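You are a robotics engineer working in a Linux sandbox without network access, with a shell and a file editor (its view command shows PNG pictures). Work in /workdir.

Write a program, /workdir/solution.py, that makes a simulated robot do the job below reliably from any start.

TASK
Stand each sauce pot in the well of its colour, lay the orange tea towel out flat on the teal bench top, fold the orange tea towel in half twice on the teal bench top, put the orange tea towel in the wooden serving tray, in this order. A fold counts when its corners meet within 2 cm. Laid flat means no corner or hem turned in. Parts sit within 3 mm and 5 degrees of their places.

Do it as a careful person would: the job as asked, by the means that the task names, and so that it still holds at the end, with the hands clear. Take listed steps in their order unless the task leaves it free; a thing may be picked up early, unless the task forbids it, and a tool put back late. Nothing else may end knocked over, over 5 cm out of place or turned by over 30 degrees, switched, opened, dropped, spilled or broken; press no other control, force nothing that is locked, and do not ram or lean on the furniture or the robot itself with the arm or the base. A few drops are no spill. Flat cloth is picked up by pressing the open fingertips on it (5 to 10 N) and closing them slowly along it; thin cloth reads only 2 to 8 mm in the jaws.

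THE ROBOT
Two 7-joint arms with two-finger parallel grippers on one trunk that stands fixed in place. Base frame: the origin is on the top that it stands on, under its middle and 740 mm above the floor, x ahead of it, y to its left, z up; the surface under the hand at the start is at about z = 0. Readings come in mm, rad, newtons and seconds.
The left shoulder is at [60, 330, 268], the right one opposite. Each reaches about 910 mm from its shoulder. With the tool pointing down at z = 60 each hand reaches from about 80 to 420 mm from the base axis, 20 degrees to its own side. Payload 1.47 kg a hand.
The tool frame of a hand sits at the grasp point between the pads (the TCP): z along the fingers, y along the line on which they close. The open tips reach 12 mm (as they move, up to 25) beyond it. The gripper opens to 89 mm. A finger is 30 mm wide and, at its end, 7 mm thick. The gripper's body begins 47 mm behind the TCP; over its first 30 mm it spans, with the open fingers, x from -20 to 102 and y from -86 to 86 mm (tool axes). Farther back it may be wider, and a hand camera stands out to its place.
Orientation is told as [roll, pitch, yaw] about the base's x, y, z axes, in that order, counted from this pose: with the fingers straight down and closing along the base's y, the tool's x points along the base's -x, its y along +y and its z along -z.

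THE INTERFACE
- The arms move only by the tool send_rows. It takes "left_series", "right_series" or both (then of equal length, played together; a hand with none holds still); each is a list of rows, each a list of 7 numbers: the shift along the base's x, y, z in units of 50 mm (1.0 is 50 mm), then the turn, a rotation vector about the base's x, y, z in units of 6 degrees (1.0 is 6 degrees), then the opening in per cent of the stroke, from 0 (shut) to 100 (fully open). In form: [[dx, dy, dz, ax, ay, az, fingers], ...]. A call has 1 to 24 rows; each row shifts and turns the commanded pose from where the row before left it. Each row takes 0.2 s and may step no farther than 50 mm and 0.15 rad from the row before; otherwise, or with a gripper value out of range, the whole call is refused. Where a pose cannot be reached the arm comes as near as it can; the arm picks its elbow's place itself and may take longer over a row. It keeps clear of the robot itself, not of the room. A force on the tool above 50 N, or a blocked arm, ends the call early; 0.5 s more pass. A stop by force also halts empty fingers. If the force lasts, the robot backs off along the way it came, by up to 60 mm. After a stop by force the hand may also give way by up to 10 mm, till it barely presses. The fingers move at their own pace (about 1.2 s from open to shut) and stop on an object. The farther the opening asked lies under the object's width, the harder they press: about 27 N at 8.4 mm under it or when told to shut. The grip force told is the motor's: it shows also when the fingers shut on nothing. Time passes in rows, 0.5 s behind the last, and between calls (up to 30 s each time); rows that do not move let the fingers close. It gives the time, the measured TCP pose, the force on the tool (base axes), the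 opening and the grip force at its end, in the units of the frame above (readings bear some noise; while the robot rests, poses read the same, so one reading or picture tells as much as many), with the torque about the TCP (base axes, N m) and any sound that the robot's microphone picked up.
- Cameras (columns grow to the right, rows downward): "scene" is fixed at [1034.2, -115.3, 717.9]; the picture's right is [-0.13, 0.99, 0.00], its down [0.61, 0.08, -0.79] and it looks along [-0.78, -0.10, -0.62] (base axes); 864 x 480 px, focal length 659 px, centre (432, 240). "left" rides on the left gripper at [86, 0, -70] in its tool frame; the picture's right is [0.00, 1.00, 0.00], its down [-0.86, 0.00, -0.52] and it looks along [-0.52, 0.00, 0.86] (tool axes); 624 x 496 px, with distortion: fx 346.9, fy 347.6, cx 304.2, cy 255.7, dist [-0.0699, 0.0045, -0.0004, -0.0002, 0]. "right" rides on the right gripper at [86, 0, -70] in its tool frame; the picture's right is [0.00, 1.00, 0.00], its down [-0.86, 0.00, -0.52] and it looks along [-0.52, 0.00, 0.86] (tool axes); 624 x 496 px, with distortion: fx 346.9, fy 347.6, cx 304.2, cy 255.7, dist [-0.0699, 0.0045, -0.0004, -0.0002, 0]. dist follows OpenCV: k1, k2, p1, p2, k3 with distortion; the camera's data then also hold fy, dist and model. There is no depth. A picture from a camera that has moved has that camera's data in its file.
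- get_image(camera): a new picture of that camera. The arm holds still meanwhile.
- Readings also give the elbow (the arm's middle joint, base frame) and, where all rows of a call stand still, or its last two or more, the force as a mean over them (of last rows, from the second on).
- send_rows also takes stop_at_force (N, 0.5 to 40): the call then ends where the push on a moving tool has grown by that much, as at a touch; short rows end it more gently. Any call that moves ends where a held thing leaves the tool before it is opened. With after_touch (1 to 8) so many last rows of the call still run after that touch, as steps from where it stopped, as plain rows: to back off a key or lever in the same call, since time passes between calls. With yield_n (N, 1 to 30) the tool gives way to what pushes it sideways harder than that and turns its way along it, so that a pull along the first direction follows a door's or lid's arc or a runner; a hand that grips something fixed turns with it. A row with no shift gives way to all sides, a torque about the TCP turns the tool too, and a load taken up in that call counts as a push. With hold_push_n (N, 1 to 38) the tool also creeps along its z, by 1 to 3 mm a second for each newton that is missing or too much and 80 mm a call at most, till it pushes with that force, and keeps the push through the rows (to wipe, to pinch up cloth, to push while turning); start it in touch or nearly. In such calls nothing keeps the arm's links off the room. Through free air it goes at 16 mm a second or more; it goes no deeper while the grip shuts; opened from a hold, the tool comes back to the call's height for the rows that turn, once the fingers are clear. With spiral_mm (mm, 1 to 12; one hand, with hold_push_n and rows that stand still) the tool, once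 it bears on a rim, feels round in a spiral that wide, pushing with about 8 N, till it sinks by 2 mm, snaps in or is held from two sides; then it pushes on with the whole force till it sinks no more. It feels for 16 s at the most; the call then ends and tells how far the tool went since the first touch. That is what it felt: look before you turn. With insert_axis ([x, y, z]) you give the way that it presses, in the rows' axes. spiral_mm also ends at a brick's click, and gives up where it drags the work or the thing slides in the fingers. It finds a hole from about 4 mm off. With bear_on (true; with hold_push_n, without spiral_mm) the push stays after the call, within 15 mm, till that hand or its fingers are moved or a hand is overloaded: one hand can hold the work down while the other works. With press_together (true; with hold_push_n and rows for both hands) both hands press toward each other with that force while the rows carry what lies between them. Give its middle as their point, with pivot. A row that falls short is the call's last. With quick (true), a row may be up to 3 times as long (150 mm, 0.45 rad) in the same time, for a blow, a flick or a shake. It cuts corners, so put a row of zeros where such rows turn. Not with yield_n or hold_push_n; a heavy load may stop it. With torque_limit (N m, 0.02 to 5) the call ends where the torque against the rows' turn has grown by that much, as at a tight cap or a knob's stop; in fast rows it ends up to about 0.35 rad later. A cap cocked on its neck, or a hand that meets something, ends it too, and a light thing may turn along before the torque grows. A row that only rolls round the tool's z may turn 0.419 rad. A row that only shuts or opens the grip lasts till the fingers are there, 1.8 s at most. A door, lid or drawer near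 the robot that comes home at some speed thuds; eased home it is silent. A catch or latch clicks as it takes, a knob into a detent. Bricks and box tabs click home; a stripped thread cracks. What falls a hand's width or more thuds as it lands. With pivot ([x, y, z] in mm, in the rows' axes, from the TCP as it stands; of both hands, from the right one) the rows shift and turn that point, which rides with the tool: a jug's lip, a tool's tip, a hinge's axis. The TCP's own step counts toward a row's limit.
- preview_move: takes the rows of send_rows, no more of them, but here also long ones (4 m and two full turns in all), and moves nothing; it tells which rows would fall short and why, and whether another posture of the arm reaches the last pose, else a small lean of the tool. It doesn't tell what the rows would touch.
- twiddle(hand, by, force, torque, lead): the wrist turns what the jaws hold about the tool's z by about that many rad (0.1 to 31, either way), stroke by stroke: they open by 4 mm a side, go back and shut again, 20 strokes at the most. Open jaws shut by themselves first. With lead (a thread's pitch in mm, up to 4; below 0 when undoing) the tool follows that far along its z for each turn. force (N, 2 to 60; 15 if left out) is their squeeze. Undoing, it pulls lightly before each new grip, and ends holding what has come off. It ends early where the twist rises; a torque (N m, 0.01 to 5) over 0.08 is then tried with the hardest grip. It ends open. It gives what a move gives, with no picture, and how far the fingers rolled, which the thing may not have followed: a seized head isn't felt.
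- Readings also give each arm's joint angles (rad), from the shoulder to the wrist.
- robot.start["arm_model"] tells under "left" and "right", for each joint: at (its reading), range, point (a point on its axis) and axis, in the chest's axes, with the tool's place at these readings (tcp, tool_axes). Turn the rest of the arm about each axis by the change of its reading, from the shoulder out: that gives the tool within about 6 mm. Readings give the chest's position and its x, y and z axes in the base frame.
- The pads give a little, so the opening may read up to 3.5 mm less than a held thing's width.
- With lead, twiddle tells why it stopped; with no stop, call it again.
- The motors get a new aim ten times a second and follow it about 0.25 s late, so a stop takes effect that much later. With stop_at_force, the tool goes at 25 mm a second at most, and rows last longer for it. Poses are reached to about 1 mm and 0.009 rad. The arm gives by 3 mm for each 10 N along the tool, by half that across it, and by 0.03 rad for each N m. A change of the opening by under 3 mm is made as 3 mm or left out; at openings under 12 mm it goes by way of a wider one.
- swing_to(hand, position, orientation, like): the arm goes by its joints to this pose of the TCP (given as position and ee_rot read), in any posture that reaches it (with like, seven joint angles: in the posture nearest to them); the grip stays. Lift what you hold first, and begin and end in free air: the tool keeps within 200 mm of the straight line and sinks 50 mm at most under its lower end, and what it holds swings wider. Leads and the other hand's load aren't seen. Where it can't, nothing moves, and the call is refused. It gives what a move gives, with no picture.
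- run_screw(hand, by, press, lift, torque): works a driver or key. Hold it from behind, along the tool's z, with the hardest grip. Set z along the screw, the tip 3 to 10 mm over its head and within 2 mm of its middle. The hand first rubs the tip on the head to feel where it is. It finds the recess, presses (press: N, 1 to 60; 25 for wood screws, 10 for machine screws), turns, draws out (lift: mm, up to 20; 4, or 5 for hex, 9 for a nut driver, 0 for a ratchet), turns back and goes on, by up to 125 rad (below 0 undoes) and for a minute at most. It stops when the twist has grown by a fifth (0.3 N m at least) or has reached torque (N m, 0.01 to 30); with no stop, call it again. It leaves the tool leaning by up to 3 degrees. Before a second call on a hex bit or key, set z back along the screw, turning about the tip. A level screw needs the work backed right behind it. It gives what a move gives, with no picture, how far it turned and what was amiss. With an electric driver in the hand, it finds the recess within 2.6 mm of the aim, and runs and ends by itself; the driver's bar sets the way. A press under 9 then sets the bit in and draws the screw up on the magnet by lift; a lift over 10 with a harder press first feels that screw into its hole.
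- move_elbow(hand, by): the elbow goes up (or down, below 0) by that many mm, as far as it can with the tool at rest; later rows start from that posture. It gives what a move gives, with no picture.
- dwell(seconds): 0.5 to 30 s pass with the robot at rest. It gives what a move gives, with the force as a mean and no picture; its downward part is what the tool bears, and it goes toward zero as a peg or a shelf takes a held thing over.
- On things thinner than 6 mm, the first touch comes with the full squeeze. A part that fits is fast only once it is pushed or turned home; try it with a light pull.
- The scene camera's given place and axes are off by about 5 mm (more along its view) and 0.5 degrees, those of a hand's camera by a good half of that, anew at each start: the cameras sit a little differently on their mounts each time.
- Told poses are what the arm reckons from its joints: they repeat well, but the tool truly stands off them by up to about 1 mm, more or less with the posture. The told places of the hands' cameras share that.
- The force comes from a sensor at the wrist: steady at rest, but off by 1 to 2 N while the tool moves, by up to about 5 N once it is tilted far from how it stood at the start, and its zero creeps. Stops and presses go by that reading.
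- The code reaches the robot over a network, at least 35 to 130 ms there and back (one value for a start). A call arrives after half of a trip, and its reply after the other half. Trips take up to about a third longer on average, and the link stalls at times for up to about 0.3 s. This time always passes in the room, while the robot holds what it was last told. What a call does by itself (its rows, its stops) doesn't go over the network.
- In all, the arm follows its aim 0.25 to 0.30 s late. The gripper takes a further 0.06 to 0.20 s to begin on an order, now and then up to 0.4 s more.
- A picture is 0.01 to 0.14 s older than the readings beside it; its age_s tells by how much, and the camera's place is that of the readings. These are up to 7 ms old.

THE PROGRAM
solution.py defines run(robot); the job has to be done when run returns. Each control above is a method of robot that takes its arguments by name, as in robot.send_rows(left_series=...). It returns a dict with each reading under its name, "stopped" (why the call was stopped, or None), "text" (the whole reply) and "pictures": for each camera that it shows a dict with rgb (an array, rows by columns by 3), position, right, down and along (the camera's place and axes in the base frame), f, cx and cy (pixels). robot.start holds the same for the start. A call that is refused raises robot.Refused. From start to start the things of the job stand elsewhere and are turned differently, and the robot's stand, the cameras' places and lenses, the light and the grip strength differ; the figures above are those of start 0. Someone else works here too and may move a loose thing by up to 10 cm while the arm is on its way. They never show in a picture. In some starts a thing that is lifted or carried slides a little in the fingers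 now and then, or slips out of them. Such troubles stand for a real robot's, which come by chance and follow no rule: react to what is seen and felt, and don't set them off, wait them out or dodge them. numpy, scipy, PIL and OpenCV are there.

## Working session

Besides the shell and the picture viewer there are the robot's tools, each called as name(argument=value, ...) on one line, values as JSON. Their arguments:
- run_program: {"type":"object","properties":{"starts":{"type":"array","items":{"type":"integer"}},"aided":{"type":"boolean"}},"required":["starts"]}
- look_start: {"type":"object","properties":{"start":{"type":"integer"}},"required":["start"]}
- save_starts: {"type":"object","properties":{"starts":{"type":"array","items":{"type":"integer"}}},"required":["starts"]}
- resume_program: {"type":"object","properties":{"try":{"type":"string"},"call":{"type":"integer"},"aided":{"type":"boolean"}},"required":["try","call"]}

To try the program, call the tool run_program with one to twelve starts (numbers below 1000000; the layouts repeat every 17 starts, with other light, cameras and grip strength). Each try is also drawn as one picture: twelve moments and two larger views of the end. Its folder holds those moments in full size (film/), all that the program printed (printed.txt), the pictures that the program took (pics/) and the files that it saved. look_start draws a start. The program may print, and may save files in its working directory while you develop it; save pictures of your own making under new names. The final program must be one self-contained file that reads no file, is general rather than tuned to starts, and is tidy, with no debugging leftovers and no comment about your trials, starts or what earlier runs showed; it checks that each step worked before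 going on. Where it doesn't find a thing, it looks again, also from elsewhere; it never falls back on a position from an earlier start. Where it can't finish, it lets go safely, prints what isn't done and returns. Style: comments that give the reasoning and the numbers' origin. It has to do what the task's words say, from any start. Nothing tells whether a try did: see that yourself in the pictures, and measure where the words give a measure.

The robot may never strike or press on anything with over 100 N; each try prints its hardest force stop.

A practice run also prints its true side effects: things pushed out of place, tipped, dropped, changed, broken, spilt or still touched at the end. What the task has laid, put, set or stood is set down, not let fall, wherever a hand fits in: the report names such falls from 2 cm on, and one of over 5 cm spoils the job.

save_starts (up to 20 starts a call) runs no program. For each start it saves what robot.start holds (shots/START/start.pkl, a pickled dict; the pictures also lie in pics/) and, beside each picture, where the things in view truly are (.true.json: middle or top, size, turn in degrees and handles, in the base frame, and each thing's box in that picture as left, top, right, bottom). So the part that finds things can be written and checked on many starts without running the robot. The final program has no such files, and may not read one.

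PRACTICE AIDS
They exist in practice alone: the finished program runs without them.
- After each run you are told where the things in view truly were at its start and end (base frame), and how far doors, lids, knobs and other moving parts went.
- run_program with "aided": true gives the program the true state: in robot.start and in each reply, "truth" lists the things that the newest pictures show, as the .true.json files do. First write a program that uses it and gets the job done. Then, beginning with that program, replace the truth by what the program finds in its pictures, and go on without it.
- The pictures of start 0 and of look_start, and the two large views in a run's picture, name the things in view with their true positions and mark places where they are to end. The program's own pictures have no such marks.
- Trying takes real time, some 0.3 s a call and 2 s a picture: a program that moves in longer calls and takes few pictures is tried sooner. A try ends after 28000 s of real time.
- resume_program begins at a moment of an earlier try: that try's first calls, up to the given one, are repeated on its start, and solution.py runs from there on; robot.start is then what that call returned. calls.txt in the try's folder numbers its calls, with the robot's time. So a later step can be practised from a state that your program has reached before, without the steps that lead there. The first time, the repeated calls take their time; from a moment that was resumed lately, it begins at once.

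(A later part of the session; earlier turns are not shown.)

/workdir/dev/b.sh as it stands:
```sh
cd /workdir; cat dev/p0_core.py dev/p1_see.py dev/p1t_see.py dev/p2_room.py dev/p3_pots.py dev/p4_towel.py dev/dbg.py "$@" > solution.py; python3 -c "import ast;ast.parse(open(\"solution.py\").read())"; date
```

```bash
cd /workdir; wc -l dev/p*.py dev/dbg.py dev/xl.py dev/e*.py dev/b.sh; cat dev/p0_core.py
```

```text
   350 dev/p0_core.py
   217 dev/p1_see.py
   108 dev/p1t_see.py
   226 dev/p2_room.py
   396 dev/p3_pots.py
   523 dev/p4_towel.py
    16 dev/pl.py
    21 dev/pv.py
    63 dev/dbg.py
    90 dev/xl.py
    38 dev/e1.py
    30 dev/e2.py
     6 dev/e3.py
     2 dev/e4.py
     5 dev/e5.py
     2 dev/e6.py
    23 dev/e7.py
     1 dev/b.sh
  2117 total
import itertools
from collections import namedtuple
from functools import cached_property

import cv2
import numpy as np
from scipy import ndimage, optimize, signal
from scipy.spatial.transform import Rotation

HANDS = ("left", "right")
UP = np.array([0.0, 0.0, 1.0])
TOOL_DOWN = np.diag([-1.0, 1.0, -1.0])   # tool axes at roll = pitch = yaw = 0
TEAL = np.array([0.345, 0.51, 0.51])     # the bench's colour in a neutral picture
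STROKE = 89.0                            # mm between the fully open fingers


class GiveUp(Exception):
    """A step cannot be finished; the message says what is not done."""


# ----------------------------------------------------------------- geometry

def unit(v):
    return np.asarray(v, float) / max(np.linalg.norm(v), 1e-9)


def dist(a, b):
    return float(np.linalg.norm(np.subtract(a, b)))


def heading(v):
    return float(np.degrees(np.arctan2(v[1], v[0])))


def direction(degrees):
    return np.stack([np.cos(np.radians(degrees)), np.sin(np.radians(degrees))], axis=-1)


def left_of(v):
    return np.stack([-v[..., 1], v[..., 0]], axis=-1)


def wrap(degrees):
    return (degrees + 180.0) % 360.0 - 180.0


def at(xy, z):
    """Points from their x, y (any further coordinate is dropped) and a height."""
    xy = np.asarray(xy, float)[..., :2]
    return np.concatenate([xy, np.broadcast_to(z, xy.shape[:-1])[..., None]], axis=-1)


def climb(score, start, span):
    """The best point of `score` within `span` of `start`, by ever finer grids."""
    square = np.array(list(itertools.product(range(-6, 7), repeat=2)), float)
    for step in (span / 6, span / 24, span / 96):
        places = start + step * square
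        scores = score(places)
        start = places[scores.argmax()]
    return start, float(scores.max())


class Pose:
    """A tool pose: the TCP, the yaw and the lean, in degrees. The camera sits on the
    side opposite to direction(yaw) and looks that way. The lean tells how far the
    fingers point away from straight down: toward direction(yaw), and to its left."""

    def __init__(self, p, yaw, lean=(0.0, 0.0)):
        self.p, self.yaw, self.lean = np.array(p, float), float(yaw), np.array(lean, float)

    @classmethod
    def leaning(cls, p, yaw, level):
        """The same, with the lean given as a vector in the base's x and y."""
        return cls(p, yaw, (np.dot(level, direction(yaw)), np.dot(level, direction(yaw + 90))))

    @classmethod
    def of(cls, p, axes):
        level = np.degrees(np.arccos(np.clip(-axes[2, 2], -1, 1))) * unit(axes[:2, 2])
        upright = (cls(p, 0.0, level).axes @ TOOL_DOWN).T @ axes
        return cls.leaning(p, heading(-upright[:2, 0]), level)

    @property
    def axes(self):
        tilt = Rotation.from_rotvec([self.lean[1], -self.lean[0], 0.0], degrees=True)
        return (Rotation.from_euler("z", self.yaw, degrees=True) * tilt).as_matrix() @ TOOL_DOWN

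    def moved(self, shift):
        return Pose(self.p + shift, self.yaw, self.lean)

    def to(self, p):
        return Pose(p, self.yaw, self.lean)

    def toward(self, other, s):
        return Pose(self.p + s * (other.p - self.p), self.yaw + s * (other.yaw - self.yaw),
                    self.lean + s * (other.lean - self.lean))


class View:
    """One picture with its camera model."""

    def __init__(self, picture, mount=np.zeros(6)):
        self.picture = picture
        self.rgb = np.ascontiguousarray(picture["rgb"])
        told = np.array([picture[k] for k in ("right", "down", "along")], float).T
        # `mount` is how far the camera truly sits off its told place, in its own axes.
        self.origin = np.array(picture["position"], float) + told @ mount[:3]
        self.axes = told @ Rotation.from_rotvec(mount[3:], degrees=True).as_matrix()
        self.K = np.array([[picture["f"], 0, picture["cx"]],
                           [0, picture.get("fy", picture["f"]), picture["cy"]], [0, 0, 1.0]])
        self.lens = np.array(picture.get("dist", np.zeros(5)), float)

    def project(self, points):
        """Pixels of base-frame points; far outside the picture for those not in front."""
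        points = np.asarray(points, float)
        c = (points.reshape(-1, 3) - self.origin) @ self.axes
        x, y = (c[:, :2] / np.maximum(c[:, 2:], 1e-3)).T
        r2 = np.minimum(x * x + y * y, 3.0)   # the lens polynomial holds only in the picture
        k1, k2, p1, p2, k3 = self.lens[:5]
        radial = 1 + r2 * (k1 + r2 * (k2 + r2 * k3))
        u = x * radial + 2 * p1 * x * y + p2 * (r2 + 2 * x * x)
        v = y * radial + 2 * p2 * x * y + p1 * (r2 + 2 * y * y)
        pixels = np.c_[u, v] * self.K[[0, 1], [0, 1]] + self.K[:2, 2]
        pixels[c[:, 2] < 1] = -1e4
        return np.clip(pixels, -1e4, 1e4).reshape(points.shape[:-1] + (2,))

    def rays(self, pixels):
        flat = cv2.undistortPoints(np.asarray(pixels, float).reshape(-1, 1, 2), self.K, self.lens)
        rays = np.c_[flat.reshape(-1, 2), np.ones(len(flat))] @ self.axes.T
        return rays / np.linalg.norm(rays, axis=1, keepdims=True)

    def on_level(self, pixels, z):
        """x, y where the pixels' rays meet the level plane at height z."""
        rays = self.rays(pixels)
        reach = (z - self.origin[2]) / np.minimum(rays[:, 2:], -1e-3)
        return (self.origin + rays * reach)[:, :2].reshape(np.shape(pixels))

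    def sample(self, image, points):
        """The image's values at base-frame points; 0 outside the picture."""
        pixels = self.project(points).astype(np.float32)
        count = pixels.size // 2
        block = np.resize(pixels, (count // 1024 + 1, 1024, 2))   # remap limits a side's length
        values = cv2.remap(np.asarray(image, np.float32), block, None, cv2.INTER_LINEAR)
        return values.reshape(block.size // 2, -1)[:count].reshape(pixels.shape[:-1] + image.shape[2:])

    @cached_property
    def colour(self):
        """The picture, smoothed and scaled so that the bench has its usual teal:
        that takes out each camera's brightness and colour cast."""
        rgb = cv2.GaussianBlur(self.rgb.astype(np.float32) / 255.0, (0, 0), 0.7)
        h, s, v = cv2.split(cv2.cvtColor(rgb, cv2.COLOR_RGB2HSV))
        bench = (h > 140) & (h < 220) & (s > 0.15) & (v > 0.25)
        if bench.mean() < 0.02:
            return rgb
        return rgb * (TEAL / np.median(rgb[bench], axis=0)).astype(np.float32)

    @cached_property
    def mask(self):
        """Pixels by material. Each limit lies between the hues of the balanced
        materials: chilli 5, towel 24, wood 33, mango 44, mint 109, bench 180."""
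        h, s, v = cv2.split(cv2.cvtColor(self.colour, cv2.COLOR_RGB2HSV))
        return {"teal": (h > 150) & (h < 210) & (s > 0.14) & (v > 0.16),
                "red": ((h < 13) | (h > 345)) & (s > 0.42) & (v > 0.2),
                "yellow": (h > 38) & (h < 66) & (s > 0.46) & (v > 0.3),
                "green": (h > 90) & (h < 135) & (s > 0.28) & (v > 0.18),
                "white": (s < 0.13) & (v > 0.48),
                "wood": (h > 27) & (h < 38) & (s > 0.33) & (s < 0.56) & (v > 0.2),
                "orange": (h > 13) & (h < 29) & (s > 0.5) & (v > 0.2),
                "cloth": (h > 10) & (h < 70) & (s > 0.1) & (v > 0.42) | (h > 10) & (h < 40) & (s > 0.33) & (v > 0.15),
                "dark": (s < 0.2) & (v < 0.36)}


# ------------------------------------------------------------------- motion

class Chain:
    """One arm's joints, from arm_model. The robot follows rows with the least turn of
    its joints, so that the elbow drifts aside; the same rule here foretells where to."""

    def __init__(self, model, chest):
        self.points, self.axes = chest + model["point"], np.array(model["axis"])
        self.zero, self.range = np.array(model["at"]), np.array(model["range"])
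        self.tcp, self.tool = chest + model["tcp"], np.array(model["tool_axes"]).T

    def state(self, joints):
        """A point on each joint's axis, these axes, the TCP and the tool's axes."""
        turn, shift, points, axes = np.eye(3), np.zeros(3), [], []
        for point, axis, angle in zip(self.points, self.axes, joints - self.zero):
            points.append(turn @ point + shift)
            axes.append(turn @ axis)
            step = cv2.Rodrigues(axis * angle)[0]
            turn, shift = turn @ step, shift + turn @ (point - step @ point)
        return np.array(points), np.array(axes), turn @ self.tcp + shift, turn @ self.tool

    def solve(self, joints, p, tool):
        """The nearest joints for a tool pose close by, and the way in which they can
        turn without moving the tool. 300 mm count as much as a radian."""
        for _ in range(2):
            points, axes, tcp, now = self.state(joints)
            rates = np.c_[np.cross(axes, tcp - points) / 300, axes].T
            error = np.r_[(p - tcp) / 300, cv2.Rodrigues(tool @ now.T)[0][:, 0]]
            joints = joints + rates.T @ np.linalg.solve(rates @ rates.T + 1e-4 * np.eye(6), error)
        return joints, np.linalg.svd(rates)[2][6]

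    def follow(self, joints, poses):
        track = [joints]
        for pose in poses:
            track.append(self.solve(track[-1], pose.p, pose.axes)[0])
        return np.array(track)

    def swivels(self, joints, stray):
        """Other postures with the same tool pose, as far as a swing by the joints takes
        the tool no more than `stray` mm off its place."""
        held = self.state(joints)[2:]
        for sign in (1, -1):
            there, free = self.solve(joints, *held)
            way = sign * free
            for _ in range(6):
                there, free = self.solve(there + 0.25 * way, *held)
                way = free * np.sign(free @ way)
                if dist(self.state((joints + there) / 2)[2], held[0]) > stray:
                    break
                yield there


class Arms:
    """Both arms: keeps the latest readings and turns way points into rows."""

    def __init__(self, robot):
        self.robot, self.now = robot, robot.start
        model = robot.start["arm_model"]
        chest = np.array(robot.start["chest position"], float)
        self.chain = {h: Chain(model[h], chest) for h in HANDS}
        self.shoulder = {h: self.chain[h].points[0] for h in HANDS}
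        # The two arms count their joints about the upright in opposite senses.
        self.sense = {h: np.sign(model[h]["axis"][0][2]) for h in HANDS}
        self.gap = {h: float(robot.start[h + "_opening"]) for h in HANDS}
        self.mount = {camera: np.zeros(6) for camera in HANDS + ("scene",)}

    def note(self, reply):
        self.now = {**self.now, **reply}
        return reply

    def bearing(self, hand, p):
        return heading(np.subtract(p[:2], self.shoulder[hand][:2]))

    def twist(self, hand, pose):
        """The wrist's turn from the middle of its range, where the camera is on the
        side away from the shoulder. The joint ends at 175 degrees either way."""
        return wrap(pose.yaw - self.bearing(hand, pose.p) - 180.0)

    def unwound(self, hand, pose):
        """The pose with its yaw counted from that middle: between two such yaws the wrist
        does not cross its stop."""
        return Pose(pose.p, self.bearing(hand, pose.p) + 180.0 + self.twist(hand, pose), pose.lean)

    def pose(self, hand):
        """The measured pose, its yaw counted on through the wrist joint's turn."""
        axes = Rotation.from_euler("xyz", self.now[hand + "_ee_rot"]).as_matrix() @ TOOL_DOWN
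        pose = Pose.of(self.now[hand + "_position"], axes)
        joint = -self.sense[hand] * np.degrees(self.joints(hand)[6])
        near = self.bearing(hand, pose.p) + 180.0 + joint
        pose.yaw = near + wrap(pose.yaw - near)
        return pose

    def joints(self, hand):
        return np.array(self.now[hand + "_joint angles"], float)

    def opening(self, hand):
        return float(self.now[hand + "_opening"])

    def force(self, hand):
        return np.array(self.now[hand + "_contact_force"], float)

    def rows(self, paths, step, row_turn=0.14):
        """Rows through the way points, the hands keeping in time with each other; the
        interface allows 50 mm and 0.15 rad a row."""
        paths = {h: [p] if isinstance(p, Pose) else list(p) for h, p in paths.items()}
        here = {h: self.pose(h) for h in paths}
        series = {h: [] for h in paths}
        for k in range(max(map(len, paths.values()), default=0)):
            there, count = {}, 1
            for h, path in paths.items():
                goal = there[h] = self.unwound(h, path[min(k, len(path) - 1)])
                turn = np.radians(np.hypot(goal.yaw - here[h].yaw, dist(goal.lean, here[h].lean)))
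                count = max(count, int(np.ceil(dist(goal.p, here[h].p) / step)),
                            int(np.ceil(turn / row_turn)))
            for h in paths:
                way = [here[h].toward(there[h], s) for s in np.linspace(0, 1, count + 1)]
                for a, b in zip(way, way[1:]):
                    turn = Rotation.from_matrix(b.axes @ a.axes.T).as_rotvec(degrees=True)
                    series[h].append([*((b.p - a.p) / 50.0), *(turn / 6.0), self.percent(h)])
            here = there
        return {h: np.array(rows).tolist() for h, rows in series.items()}

    def percent(self, hand):
        return float(np.clip(100.0 * self.gap[hand] / STROKE, 0.0, 100.0))

    def send(self, series, **options):
        """Plays rows, 24 to a call; returns why they were stopped, or None."""
        for k in range(0, max(map(len, series.values()), default=0), 24):
            part = {h + "_series": rows[k:k + 24] for h, rows in series.items()}
            stopped = self.note(self.robot.send_rows(**part, **options))["stopped"]
            if stopped:
                return stopped
        return None

    def move(self, paths, step=48.0, **options):
        return self.send(self.rows(paths, step), **options)

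    def reaches(self, paths):
        """Asks the robot whether it could follow these way points from where it is."""
        series = self.rows(paths, step=400.0, row_turn=1.5)
        try:
            reply = self.robot.preview_move(**{h + "_series": r for h, r in series.items()})
        except self.robot.Refused:
            return False
        return "short" not in reply["text"]

    def off(self, hand, goal):
        """How far the hand is from a pose, in mm; a degree counts as a millimetre."""
        here = self.pose(hand)
        turn = Rotation.from_matrix(goal.axes @ here.axes.T).magnitude()
        return dist(here.p, goal.p) + float(np.degrees(turn))

    def settle(self, hand, goal):
        """A move ends up to 1 mm off its aim; a short step takes most of that out."""
        for _ in range(2):
            if self.off(hand, goal) > 0.6:
                self.move({hand: goal})

    def grip(self, gaps):
        self.gap.update(gaps)
        return self.send({h: [[0.0] * 6 + [self.percent(h)]] for h in gaps})

    def look(self, camera):
        reply = self.note(self.robot.get_image(camera=camera))
        return View(reply["pictures"][camera], self.mount[camera])

    def swing(self, hand, pose, like=None):
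        """Goes by the joints, by default to a plain posture: elbow up, wrist near its
        middle. Tells whether the robot did so."""
        if like is None:
            turn = self.sense[hand] * np.radians([self.bearing(hand, pose.p), -self.twist(hand, pose)])
            like = [turn[0], -0.2, 0.0, 1.9, 0.0, 1.4, turn[1]]
        angles = Rotation.from_matrix(pose.axes @ TOOL_DOWN.T).as_euler("xyz")
        try:
            reply = self.robot.swing_to(hand=hand, position=pose.p.tolist(),
                                        orientation=angles.tolist(), like=[float(a) for a in like])
        except self.robot.Refused:
            return False
        return not self.note(reply)["stopped"]
```

```bash
cd /workdir; cat dev/p4_towel.py
```

```text
# ------------------------------------------------------------ handling cloth

AHEAD = np.array([1.0, 0.0])
EDGE_GAP, HEM_IN, END_IN = 40.0, 14.0, 21.0
TIP_GAP = 44.0
STROKE_OUT = 45.0
SLOPE = 1.1   # mm along the bench for each mm down while laying: the cloth stays taut


class ClothHands(PotJob):
    """Pinching, lifting and laying. The lead hand is the one on the towel's side of
    the bench, the aid is the other. Places are those of the fingertips."""

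    def choose_sides(self):
        if not self.heap:
            self.survey()
        if not self.heap:
            raise GiveUp("the towel was not found")
        self.lead = "right" if self.heap[0][1] < self.tray.middle[1] else "left"
        self.aid = other(self.lead)
        self.side = np.array([0.0, np.sign(self.shoulder[self.lead][1])])
        self.yaw = heading(-self.side)   # both hands close across the towel's length
        self.last_seen, self.heap = np.array(self.heap[0][:2]), []
        self.middle = self.work_area()

    def tips(self, hand):
        pose = self.pose(hand)
        return pose.p + tip_length(self.opening(hand)) * pose.axes[:, 2]

    def tips_at(self, hand, place, yaw, gap=0.0):
        """The pose with the fingertips there that leans least, from or toward the shoulder.
        The robot keeps a hand 190 mm from the other arm's shoulder."""
        if (dist(place[:2], self.shoulder[other(hand)][:2]) < (200 if place[2] > 130 else 188)
                or dist(place[:2], self.shoulder[hand][:2]) < 135):
            return None
        outward = direction(self.bearing(hand, place))
        best, least = None, np.inf
        for lean in sorted(range(-44, 57, 4), key=abs):
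            if abs(lean) >= least:
                break
            pose = Pose.leaning(np.zeros(3), yaw, lean * outward)
            pose = pose.to(place - tip_length(gap) * pose.axes[:, 2])
            # Two hands on one cloth cannot stop to swivel, so the elbow needs room to drift.
            cost = abs(lean) + max(0.0, REAR_PLANNED + 70 - self.rear(hand, pose)) / 2
            if cost < least and self.in_reach(hand, pose):
                best, least = pose, cost
        return best

    @staticmethod
    def lay_path(middle, way, short=0.0):
        """Where a long hem's middle goes to lay the towel round `middle`; `way` is 1 for
        a drag away from the robot and -1 for one toward it. If the drag is cut `short`,
        the last of the cloth is lowered in a fold, and only the trailing hem lies well."""
        end = middle + way * (SHORT / 2 - 10) * AHEAD
        start, end = end - way * SLOPE * 260 * AHEAD, end - way * short * AHEAD
        return [at(start, 265), at(end, 5 + short / SLOPE), at(end, 5)][:3 if short else 2]

    def work_area(self):
        """The middle of the best place for the flat towel: inside the bench, clear of
        the tray and the arms' feet, and in easy reach of both hands."""
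        def cramp(middle):
            flat = rectangle(middle, 0, np.array([SHORT, LONG]))
            start = self.lay_path(middle, -1)[0][:2]
            swept = np.concatenate([np.linspace(p - LONG / 2 * self.side, p + LONG / 2 * self.side, 9)
                                    for p in np.linspace(start, middle - SHORT / 2 * AHEAD, 5)])
            margins = (depth_in(self.bench, flat).min() + 20, self.room_at(at(swept, 5)),
                       depth_in(self.bench, start) + 25, depth_in(self.bench, middle + 260 * self.side) + 20)
            return sum(max(0.0, 55 - m) ** 2 for m in margins) / 40

        def strain(middle):
            points = self.lay_path(middle, -1) + self.lay_path(middle + 30 * AHEAD, 1)
            goals = [(hand, point + at(s * self.side, 0)) for point in points + [points[1] - at(STROKE_OUT * AHEAD, 0)]
                     for hand, s in ((self.aid, -178), (self.lead, 170), (self.lead, 235))]
            goals += [(hand, at(middle + s * self.side + x * AHEAD, z)) for x in (-120, 120) for z in (5, 70)
                      for hand, s in ((self.aid, -178), (self.lead, 178))]
            goals += [(self.lead, at(middle + x * AHEAD, 5)) for x in (-70, 70)]
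            poses = [self.tips_at(hand, place, self.yaw) for hand, place in goals]
            return sum(60 if p is None else np.linalg.norm(p.lean) / (4 if p.p[2] < 150 else 8) for p in poses)

        places = [p for p in self.bench_places(15.0) if p[0] > 280 and -30 < p @ self.side < 520
                  and depth_in(self.bench, p) > SHORT / 2]
        costs = np.array([cramp(p) for p in places])
        best, least = None, np.inf
        for k in np.argsort(costs):
            if costs[k] >= least:
                break
            total = costs[k] + strain(places[k])
            best, least = (places[k], total) if total < least else (best, least)
        if best is None:
            raise GiveUp("no room was found to spread the towel")
        LOG("area", 1, best, least, cramp(best))
        return best

    def tip_poses(self, paths):
        """Poses that take the fingertips through way points, given for each hand as
        (place, yaw); None if one of them is out of reach."""
        here = {h: np.r_[self.tips(h), self.pose(h).yaw] for h in paths}
        poses = {h: [] for h in paths}
        for goals in zip(*paths.values()):
            there = {h: np.r_[p, self.unwound(h, Pose(p, yaw)).yaw] for h, (p, yaw) in zip(paths, goals)}
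            # The lean that keeps a pose in reach changes along the way.
            count = int(max(dist(here[h], there[h]) for h in paths) / 70) + 1
            for h in paths:
                poses[h] += [self.tips_at(h, x[:3], x[3], self.gap[h]) for x in np.linspace(here[h], there[h], count + 1)[1:]]
            here = there
        return poses if all(map(all, poses.values())) else None

    def go(self, paths, step=48.0, **options):
        """Moves the fingertips through such way points; tells whether they got there. An
        elbow is not swivelled while the cloth may be taut between the hands."""
        poses = self.tip_poses(paths)
        if poses is None:
            LOG("   UNREACHABLE", [(h, [p for p, _ in path]) for h, path in paths.items()])
            return False
        for hand in poses:
            if not self.has_cloth(other(hand)):
                self.prepare(hand, poses[hand])
        return not self.move(poses, step, **options) and all(self.off(h, poses[h][-1]) < 15 for h in poses)

    def haul(self, paths, step=48.0):
        """The same with cloth in the hands; tells also whether they still have it."""
        return self.go(paths, step) and all(map(self.has_cloth, paths))

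    def lift(self, hands, z, step=30.0):
        return self.go({h: [(at(self.tips(h), max(z, self.tips(h)[2])), self.pose(h).yaw)] for h in hands}, step)

    def has_cloth(self, hand):
        return self.gap[hand] == 0 and self.opening(hand) > 1.2   # one layer reads 2.5 mm

    def stand_off(self, hand):
        """Takes an empty hand just out of the towel's space, toward its own side."""
        outward = self.side if hand == self.lead else -self.side
        place = at((420, self.last_seen[1]) + 370 * outward, 230)
        if (self.tips(hand) - place)[:2] @ outward < -20:
            self.gap[hand] = EDGE_GAP
            goal = self.tips_at(hand, place, self.yaw, EDGE_GAP)
            if goal is None or not self.travel(hand, goal):
                self.park(hand)

    def see_from(self, hand, place, distance, yaw=180.0, z=2.0):
        """The towel's outline from above that place; by default with the picture's long
        side along the towel's length."""
        self.gap[hand] = STROKE
        for turn, lean in itertools.product((0, 20, -20, 45, -45), (0, 12, -12, -24, -36)):
            twist = wrap(yaw + turn - self.bearing(hand, place) - 180)
            pose = self.viewpoint(hand, at(place, z), distance, twist, lean)
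            if self.in_reach(hand, pose) and self.clearance(pose, STROKE) > 10 and self.travel(hand, pose):
                return self.outline_now(hand, z)
        self.park(hand)
        return None

    def outline_now(self, hand, z=2.0):
        seen = Outline(self.look(hand), self.bench, self.tray, z)
        LOG("  pic", "#%d" % self.pics, hand, "t", self.now["time"], seen.found and (seen.area / LONG / SHORT, seen.box, seen.gaps, seen.free.mean()), TRUE(self, "towel"))
        return seen if seen.found else None

    def see_towel(self, distance=480.0):
        """The whole towel; it is looked for again if it is not, or only partly, in view."""
        seen = None
        for attempt in range(3):
            self.stand_off(self.aid)
            seen = self.see_from(self.lead, self.last_seen, distance + 30 * attempt)
            if seen is not None:
                moved, self.last_seen = dist(seen.middle, self.last_seen), seen.middle
                if seen.free.mean() > 0.9 or moved < 25:
                    return seen
            elif attempt < 2:
                self.survey()
                self.choose_sides()
        if seen is None:
            raise GiveUp("the towel was not found")
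        return seen

    def pinch_pose(self, hand, place, yaw, gap):
        """The hand just over flat cloth, in reach also 65 mm higher. It may lean a little,
        but only about the line on which it closes, so that both tips press alike."""
        for lean, turn in itertools.product((0, -7, 7, -14, 14, -21, 21), (0, 180)):
            pose = Pose(np.zeros(3), yaw + turn, (lean, 0))
            pose = pose.to(at(place, 8) - tip_length(gap) * pose.axes[:, 2])
            if self.in_reach(hand, pose) and self.in_reach(hand, pose.moved(65 * UP)) and self.clearance(pose, gap) > 3:
                return pose
        return None

    def hover(self, hand, place, yaw, gap):
        """Takes the hand to where its camera sees that place from close by, and looks."""
        self.gap[hand] = gap
        low = self.pinch_pose(hand, place, yaw, gap)
        if low is None:
            LOG("   no pinch pose", hand, place, yaw)
            return None
        for pose in [low.moved(-height * low.axes[:, 2]) for height in (130, 100)] + [low.moved(65 * UP)]:
            if self.in_reach(hand, pose) and self.travel(hand, pose):
                return self.outline_now(hand)
        return None

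    def pinch(self, hand, place, yaw, gap, thick=False):
        """Presses the open tips on the cloth with 7 N and closes them slowly along it.
        A heap is felt for first. Tells whether there is cloth in the jaws."""
        self.gap[hand] = gap
        pose = self.pinch_pose(hand, place, yaw, gap)
        if pose is None or not self.travel(hand, pose.moved(65 * UP)):
            return False
        if thick:
            self.move({hand: pose.moved(30 * UP)}, 25.0)
            self.move({hand: pose}, 6.0, stop_at_force=6.0)
        else:
            self.move({hand: pose}, 20.0)
        gaps = np.r_[[gap] * 5, np.linspace(gap, 0, 5)[1:]]
        self.send({hand: [[0.0] * 6 + [100 * g / STROKE] for g in gaps.tolist()]}, hold_push_n=7.0)
        self.gap[hand] = 0.0
        LOG("  pinch", hand, place, pose.yaw, pose.lean[0], "->", self.tips(hand), self.opening(hand), self.now["time"])
        if not self.has_cloth(hand):
            self.release([hand])
        return self.has_cloth(hand)

    def release(self, hands, slide=(0.0, 0.0), gap=32.0):
        """Opens the fingers, strokes the pinched ridge out along `slide`, and lifts."""
        self.grip(dict.fromkeys(hands, gap))
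        if np.any(slide):
            any(self.go({h: [(self.tips(h) + at(slide, 0) * part, self.pose(h).yaw)] for h in hands}, 16.0) for part in (1.0, 0.5))
        if not self.lift(hands, 85.0, 40.0):
            self.move({h: self.pose(h).moved(-50 * self.pose(h).axes[:, 2]) for h in hands}, 40.0)

    def drop_all(self):
        """Lowers whatever cloth the hands hold, if they can in the work area, and lets go."""
        held = {h: self.tips(h) for h in HANDS if self.gap[h] == 0}
        if not held:
            return
        if any(self.has_cloth(h) and p[2] > 40 for h, p in held.items()):
            shift = at(self.middle - np.mean(list(held.values()), axis=0)[:2], 0)
            self.go({h: [(p + shift, self.pose(h).yaw)] for h, p in held.items()})
        self.go({h: [(at(self.tips(h), min(18.0, p[2])), self.pose(h).yaw)] for h, p in held.items() if self.has_cloth(h)}, 30.0)
        self.release(held, gap=60.0)


# ------------------------------------------------------ laying the towel flat

def hem_pinch(corner, toward):
    """Where to pinch a corner by the hem that runs toward the given place, and that hem's
    direction and outward normal. One finger stands beside the hem and the other on the
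    cloth, so that only a narrow strip is gathered."""
    k = int(np.argmax(np.array(corner.sides) @ (toward - corner.place)))
    hem = corner.sides[k]
    inward = left_of(hem) * (1 - 2 * k)
    return corner.place + END_IN * hem + HEM_IN * inward, hem, -inward


def corner_flaw(corner, toward):
    """Near 0 for a square corner with straight sides, one of which runs toward the place."""
    skew = min(abs(wrap(heading(side) - heading(toward - corner.place))) for side in corner.sides)
    return abs(corner.angle - 90) / 20 + max(0.0, corner.crooked - 1.5) / 2 + skew / 20


class Flatten(ClothHands):
    """Lifted by the two corners of a long hem, the towel hangs flat and can be laid
    flat. In a heap these corners are not to be seen, so gravity finds them: the end
    that trails last is a corner, the end that trails last from a corner is the opposite
    one, and when the towel is laid from these two the other two stick out."""

    def is_flat(self, seen):
        size = seen.box[2]
        return (seen.area > 0.965 * LONG * SHORT and np.abs(size - (LONG, SHORT)).max() < 14
                and seen.gaps.max() < 12)

    def tip_yaw(self, hand, tip):
        """The yaw at which the hand can pinch a tip, as nearly across it as may be; else None."""
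        yaw = heading(tip.spot - tip.place)
        if hand == self.aid:
            yaw = self.yaw + np.clip(wrap(yaw + 180 - self.yaw), -50, 50)
        return next((yaw + turn for turn in (0, 25, -25, 50, -50, 75, -75)
                     if self.pinch_pose(hand, tip.spot, yaw + turn, TIP_GAP)), None)

    def best_end(self, seen):
        """Of the ends that the lead hand can pinch, the way to the one that sticks out
        most; a square corner counts for more."""
        def merit(way):
            tip = seen.tip(way)
            if self.tip_yaw(self.lead, tip) is None:
                return -np.inf
            square = any(dist(c.place, tip.place) < 15 and abs(c.angle - 85) < 20 for c in seen.corners)
            return dist(tip.place, seen.middle) + 40 * square + 30 * tip.plain + self.chance.uniform(0, 25)

        return max(direction(np.arange(0.0, 360.0, 20.0)), key=merit)

    def take_end(self, hand, seen, way):
        """Pinches the towel across the end that lies farthest along `way`."""
        tip = seen.tip(way)
        yaw = self.tip_yaw(hand, tip)
        seen = None if yaw is None else self.hover(hand, tip.spot, yaw, TIP_GAP)
        if seen is None:
            return False
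        LOG("  end", hand, tip, seen.tip(way, tip.place))
        tip = seen.tip(way, tip.place)
        yaw = self.tip_yaw(hand, tip)
        return yaw is not None and (tip.plain or hand == self.lead) and self.pinch(hand, tip.spot, yaw, TIP_GAP, thick=True)

    def trail(self):
        """The lead hand lifts the towel clear, over the aid's end of the work area, and
        lays most of it out toward its own side."""
        hand, middle = self.lead, self.middle
        start, turned = middle - 240 * self.side, self.yaw - 60 * self.side[1]
        self.last_seen = start
        self.stand_off(self.aid)
        via = (self.tips(hand)[:2] + start) / 2
        via[0] = max(via[0], middle[0])
        return (self.lift([hand], 60.0) and self.has_cloth(hand)
                and self.haul({hand: [(at(via, 400), turned), (at(start, 480), turned)]})
                and self.haul({hand: [(at(middle + 195 * self.side, 165), self.yaw)]}, 35.0))

    def take_corner(self, hand, corner, toward):
        """Pinches a corner by its hem. Returns how the hem's outward side lies to the
        hand's yaw (1 for its left, -1 for its right), or 0 if it was not taken."""
        for close in (False, True):
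            spot, hem, outward = hem_pinch(corner, toward)
            yaw = heading(hem if hand == self.lead else -hem)
            if not close:
                seen = self.hover(hand, spot, yaw, EDGE_GAP)
                near = [c for c in (seen.corners if seen else []) if dist(c.place, corner.place) < 25]
                if near:
                    corner = min(near, key=lambda c: dist(c.place, corner.place))
                elif seen is None or np.linalg.norm(seen.points - corner.place, axis=1).min() > 15:
                    return 0
        LOG("  corner", hand, corner.place, corner.angle, corner.crooked, bool(near))
        if not self.pinch(hand, spot, yaw, EDGE_GAP):
            return 0
        return int(np.sign(outward @ direction(yaw + 90)))

    def spread(self, way):
        """Lifts the towel with both hands, draws it taut between them and lays it down
        with a drag along `way`. Tells whether both hands still have it."""
        middle = self.middle
        span = np.clip(dist(*(self.tips(h)[:2] for h in HANDS)) - 20, 215, 330)
        offset = {self.aid: -178.0, self.lead: span - 178.0}

        def both(points):
            return {h: [(p + at(offset[h] * self.side, 0), self.yaw) for p in points] for h in HANDS}

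        if not (self.lift(HANDS, 50.0, 25.0) and self.haul(both([at(middle, 300)]), 35.0)):
            return False
        self.go({self.lead: [(at(middle + 270 * self.side, 300), self.yaw)]}, 10.0, stop_at_force=3.0)
        span = (self.tips(self.lead) - self.tips(self.aid))[:2] @ self.side - 4
        offset[self.lead] = span - 178.0
        LOG("  span", span, way, [self.opening(h) for h in HANDS], self.now["time"])
        DEBUG_LOOK(self)
        self.go({self.lead: [(self.tips(self.lead) - at(35 * self.side, 0), self.yaw)]})   # slack for the swivels
        self.last_seen = middle
        for late, short in sorted(itertools.product(range(15 * (way + 1), 111, 20), range(0, 101, 20)), key=sum):
            path = self.lay_path(middle + way * late * AHEAD, way, short)
            poses = depth_in(self.bench, path[-1]) > 20 and self.tip_poses(both(path))
            if poses:
                LOG("  lay", late, short, [self.prepare(hand, poses[hand]) for hand in HANDS])
                if self.reaches(self.tip_poses(both(path))):
                    return self.haul(both(path[:1]), 35.0) and self.haul(both(path[1:]), 28.0)
        return False

    def lay_by_hem(self, outward):
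        """Lays the towel with the pinched strips' free edges leading, so that they can be
        stroked out flat."""
        way = int(np.sign(outward * direction(self.yaw + 90)[0]))
        if self.spread(way):
            self.release(HANDS, STROKE_OUT * way * AHEAD)

    def long_hem(self, seen):
        """The two corners, the lead's first, that look most like the ends of a long hem."""
        pairs = []
        for a, b in itertools.permutations(seen.corners, 2):
            length = dist(a.place, b.place)
            if 300 < length < LONG + 20 and unit(a.place - b.place) @ self.side > 0.5:
                (p, e, m), (q, f, n) = hem_pinch(a, b.place), hem_pinch(b, a.place)
                if (m @ n > 0 and self.pinch_pose(self.lead, p, heading(e), EDGE_GAP)
                        and self.pinch_pose(self.aid, q, heading(-f), EDGE_GAP)):
                    pairs.append((corner_flaw(a, b.place) + corner_flaw(b, a.place) + abs(length - LONG) / 25, a, b))
        LOG("  pairs", [(c, a.place, b.place) for c, a, b in pairs])
        # The more of the towel lies open, the surer it is that its corners are real ones.
        limit = 2.0 + 12 * max(0.0, seen.area / (LONG * SHORT) - 0.5)
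        return min((p for p in pairs if p[0] < limit), key=lambda p: p[0], default=None)

    def by_opposite_corners(self):
        """From a trailed towel to one laid from a long hem. Where its trailing end lies too
        near to be the opposite corner, the towel is put down; that end is then a better one."""
        seen = self.see_from(self.aid, self.middle - 100 * self.side, 380.0, self.yaw - 45 * self.side[1])
        length = dist(seen.tip(-self.side).place, self.tips(self.lead)[:2]) if seen else 0.0
        LOG("  length", length)
        self.last_seen = self.middle + 60 * self.side
        if length < 300 or not self.take_end(self.aid, seen, -self.side):
            end = max((self.middle + s * self.side for s in range(140, 330, 20)),
                      key=lambda p: min(depth_in(self.bench, p), 70) + p @ self.side / 10)
            self.go({self.lead: [(at(end, 18), self.yaw)]}, 35.0)
            return
        if not self.spread(-1):
            return
        self.release([self.lead], -30 * AHEAD, 45.0)
        held = self.tips(self.aid)[:2]
        seen = self.see_from(self.lead, self.last_seen + 30 * self.side, 460.0)
        options = [(corner_flaw(c, held) + abs(dist(c.place, held) - 372) / 30, c)
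                   for c in (seen.corners if seen else [])
                   if 270 < dist(c.place, held) < LONG and c.place[0] - held[0] > 70]
        LOG("  options", [(f, c.place) for f, c in options])
        outward = options and self.take_corner(self.lead, min(options, key=lambda o: o[0])[1], held)
        if outward:
            self.lay_by_hem(outward)

    def lay_flat(self):
        trailed = False
        for _ in range(16):
            seen = self.see_towel()
            if self.is_flat(seen):
                return seen
            pair = self.long_hem(seen)
            LOG("FLATTEN", "hem" if pair else "trailed" if trailed else "heap", self.now["time"])
            if pair:
                _, a, b = pair
                outward = self.take_corner(self.lead, a, b.place)
                if outward and self.take_corner(self.aid, b, a.place):
                    self.lay_by_hem(outward)
                trailed = False
            else:
                trailed = self.take_end(self.lead, seen, -self.side if trailed else self.best_end(seen)) and self.trail()
                if trailed:
                    self.by_opposite_corners()
            self.drop_all()
            DEBUG_LIMIT(self)
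        raise GiveUp("the towel could not be laid flat")


# ------------------------------------------------- folding and putting it away

class TowelJob(Flatten):
    """A fold is made from its crease: pinched there and lifted, the two halves hang side
    by side, and they stay so when the towel is laid down with a drag."""

    def __init__(self, robot):
        super().__init__(robot)
        self.crease = AHEAD
        self.chance = np.random.default_rng(0)   # so that a repeated try differs a little

    def fold_lengthwise(self, seen):
        middle, yaw, size = seen.box
        along = direction(yaw) * np.sign(direction(yaw) @ self.side)
        for hand, sign in ((self.lead, 1), (self.aid, -1)):
            rim = seen.points[(seen.points - middle) @ along * sign > size[0] / 2 - 60]
            across = (rim - middle) @ left_of(along)
            spot = middle + sign * (size[0] / 2 - 18) * along + (across.min() + across.max()) / 2 * left_of(along)
            if not self.pinch(hand, spot, heading(-along), EDGE_GAP):
                return False
        held = {h: (self.tips(h), self.pose(h).yaw) for h in HANDS}
        goal = self.middle
        way = left_of(along) * -np.sign(left_of(along)[0])
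        if not (self.go({h: [(at(p, 165), y)] for h, (p, y) in held.items()}, 25.0) and all(map(self.has_cloth, HANDS))):
            return False
        DEBUG_LOOK(self)
        end = ((goal - middle) @ way + 67) * way
        if not self.go({h: [(at(p[:2] + end - 170 * way, 150), y), (at(p[:2] + end - 150 * way, 125), y),
                            (at(p[:2] + end, 7), y)] for h, (p, y) in held.items()}, 16.0):
            return False
        self.release(HANDS, 45 * way)
        self.last_seen = middle + end - 67 * way
        return True

    def fold_across(self, seen):
        middle, yaw, size = seen.box
        way = -direction(yaw) * np.sign(direction(yaw) @ self.side)
        hand = self.lead
        if not self.pinch(hand, middle, heading(way) + 90, 50.0):
            return False
        yaw = self.pose(hand).yaw
        if not (self.go({hand: [(at(middle, 235), yaw)]}, 25.0) and self.has_cloth(hand)):
            return False
        DEBUG_LOOK(self)
        if not self.go({hand: [(at(middle - 100 * way, 215), yaw), (at(middle - 80 * way, 190), yaw),
                               (at(middle + 140 * way, 9), yaw)]}, 16.0):
            return False
        self.release([hand], 45 * way, 36.0)
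        self.last_seen, self.crease = middle + 45 * way, way
        return True

    def put_in_tray(self, seen):
        middle, yaw, size = seen.box
        out = direction(yaw) * np.sign(direction(yaw) @ self.crease)
        spot = middle + (size[0] / 2 - 20) * out
        plans = []
        for hand, sign, turn in itertools.product(HANDS, (-1, 1), (90, -90)):
            way = sign * direction(self.tray.yaw)
            take = self.pinch_pose(hand, spot, heading(out) + turn, 50.0)
            yaw = take and take.yaw + heading(way) - heading(out)
            path = [at(self.tray.middle - 105 * way, 300), at(self.tray.middle - 112 * way, 205),
                    at(self.tray.middle + 88 * way, FLOOR_Z + 9)]
            poses = take and [self.tips_at(hand, p, yaw) for p in path]
            if poses and all(poses):
                cost = sum(np.linalg.norm(p.lean) for p in poses + [take]) + 12 * (sign > 0) + abs(self.twist(hand, poses[0]) - self.twist(hand, take)) / 20
                plans.append((cost, hand, take, yaw, path, way))
        if not plans:
            raise GiveUp("no hand reaches both the towel and the tray")
        _, hand, take, yaw, path, way = min(plans, key=lambda p: p[0])
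        LOG("TRAY", hand, spot, take.yaw, yaw, way, _)
        self.park(other(hand))
        if not self.pinch(hand, spot, take.yaw, 50.0):
            return False
        self.go({hand: [(at(spot - 60 * out, 110), take.yaw), (at(spot - 90 * out, 300), take.yaw)]}, 25.0)
        DEBUG_LOOK(self)
        self.travel(hand, self.tips_at(hand, path[0], yaw), 30.0)
        self.go({hand: [(p, yaw) for p in path[1:]]}, 14.0)
        self.release([hand], gap=22.0)
        self.hand = hand
        return True

    def do_towel(self):
        self.choose_sides()
        seen = self.lay_flat()
        LOG("FOLD1", self.now["time"])
        self.fold_lengthwise(seen)
        self.drop_all()
        seen = self.see_towel()
        LOG("FOLD2", self.now["time"])
        self.fold_across(seen)
        self.drop_all()
        seen = self.see_towel(380.0)
        self.put_in_tray(seen)
        self.drop_all()
        self.look_at(self.hand, at(self.tray.middle, 10), 380.0)
        LOG("END", self.now["time"], TRUE(self, "towel"))
```

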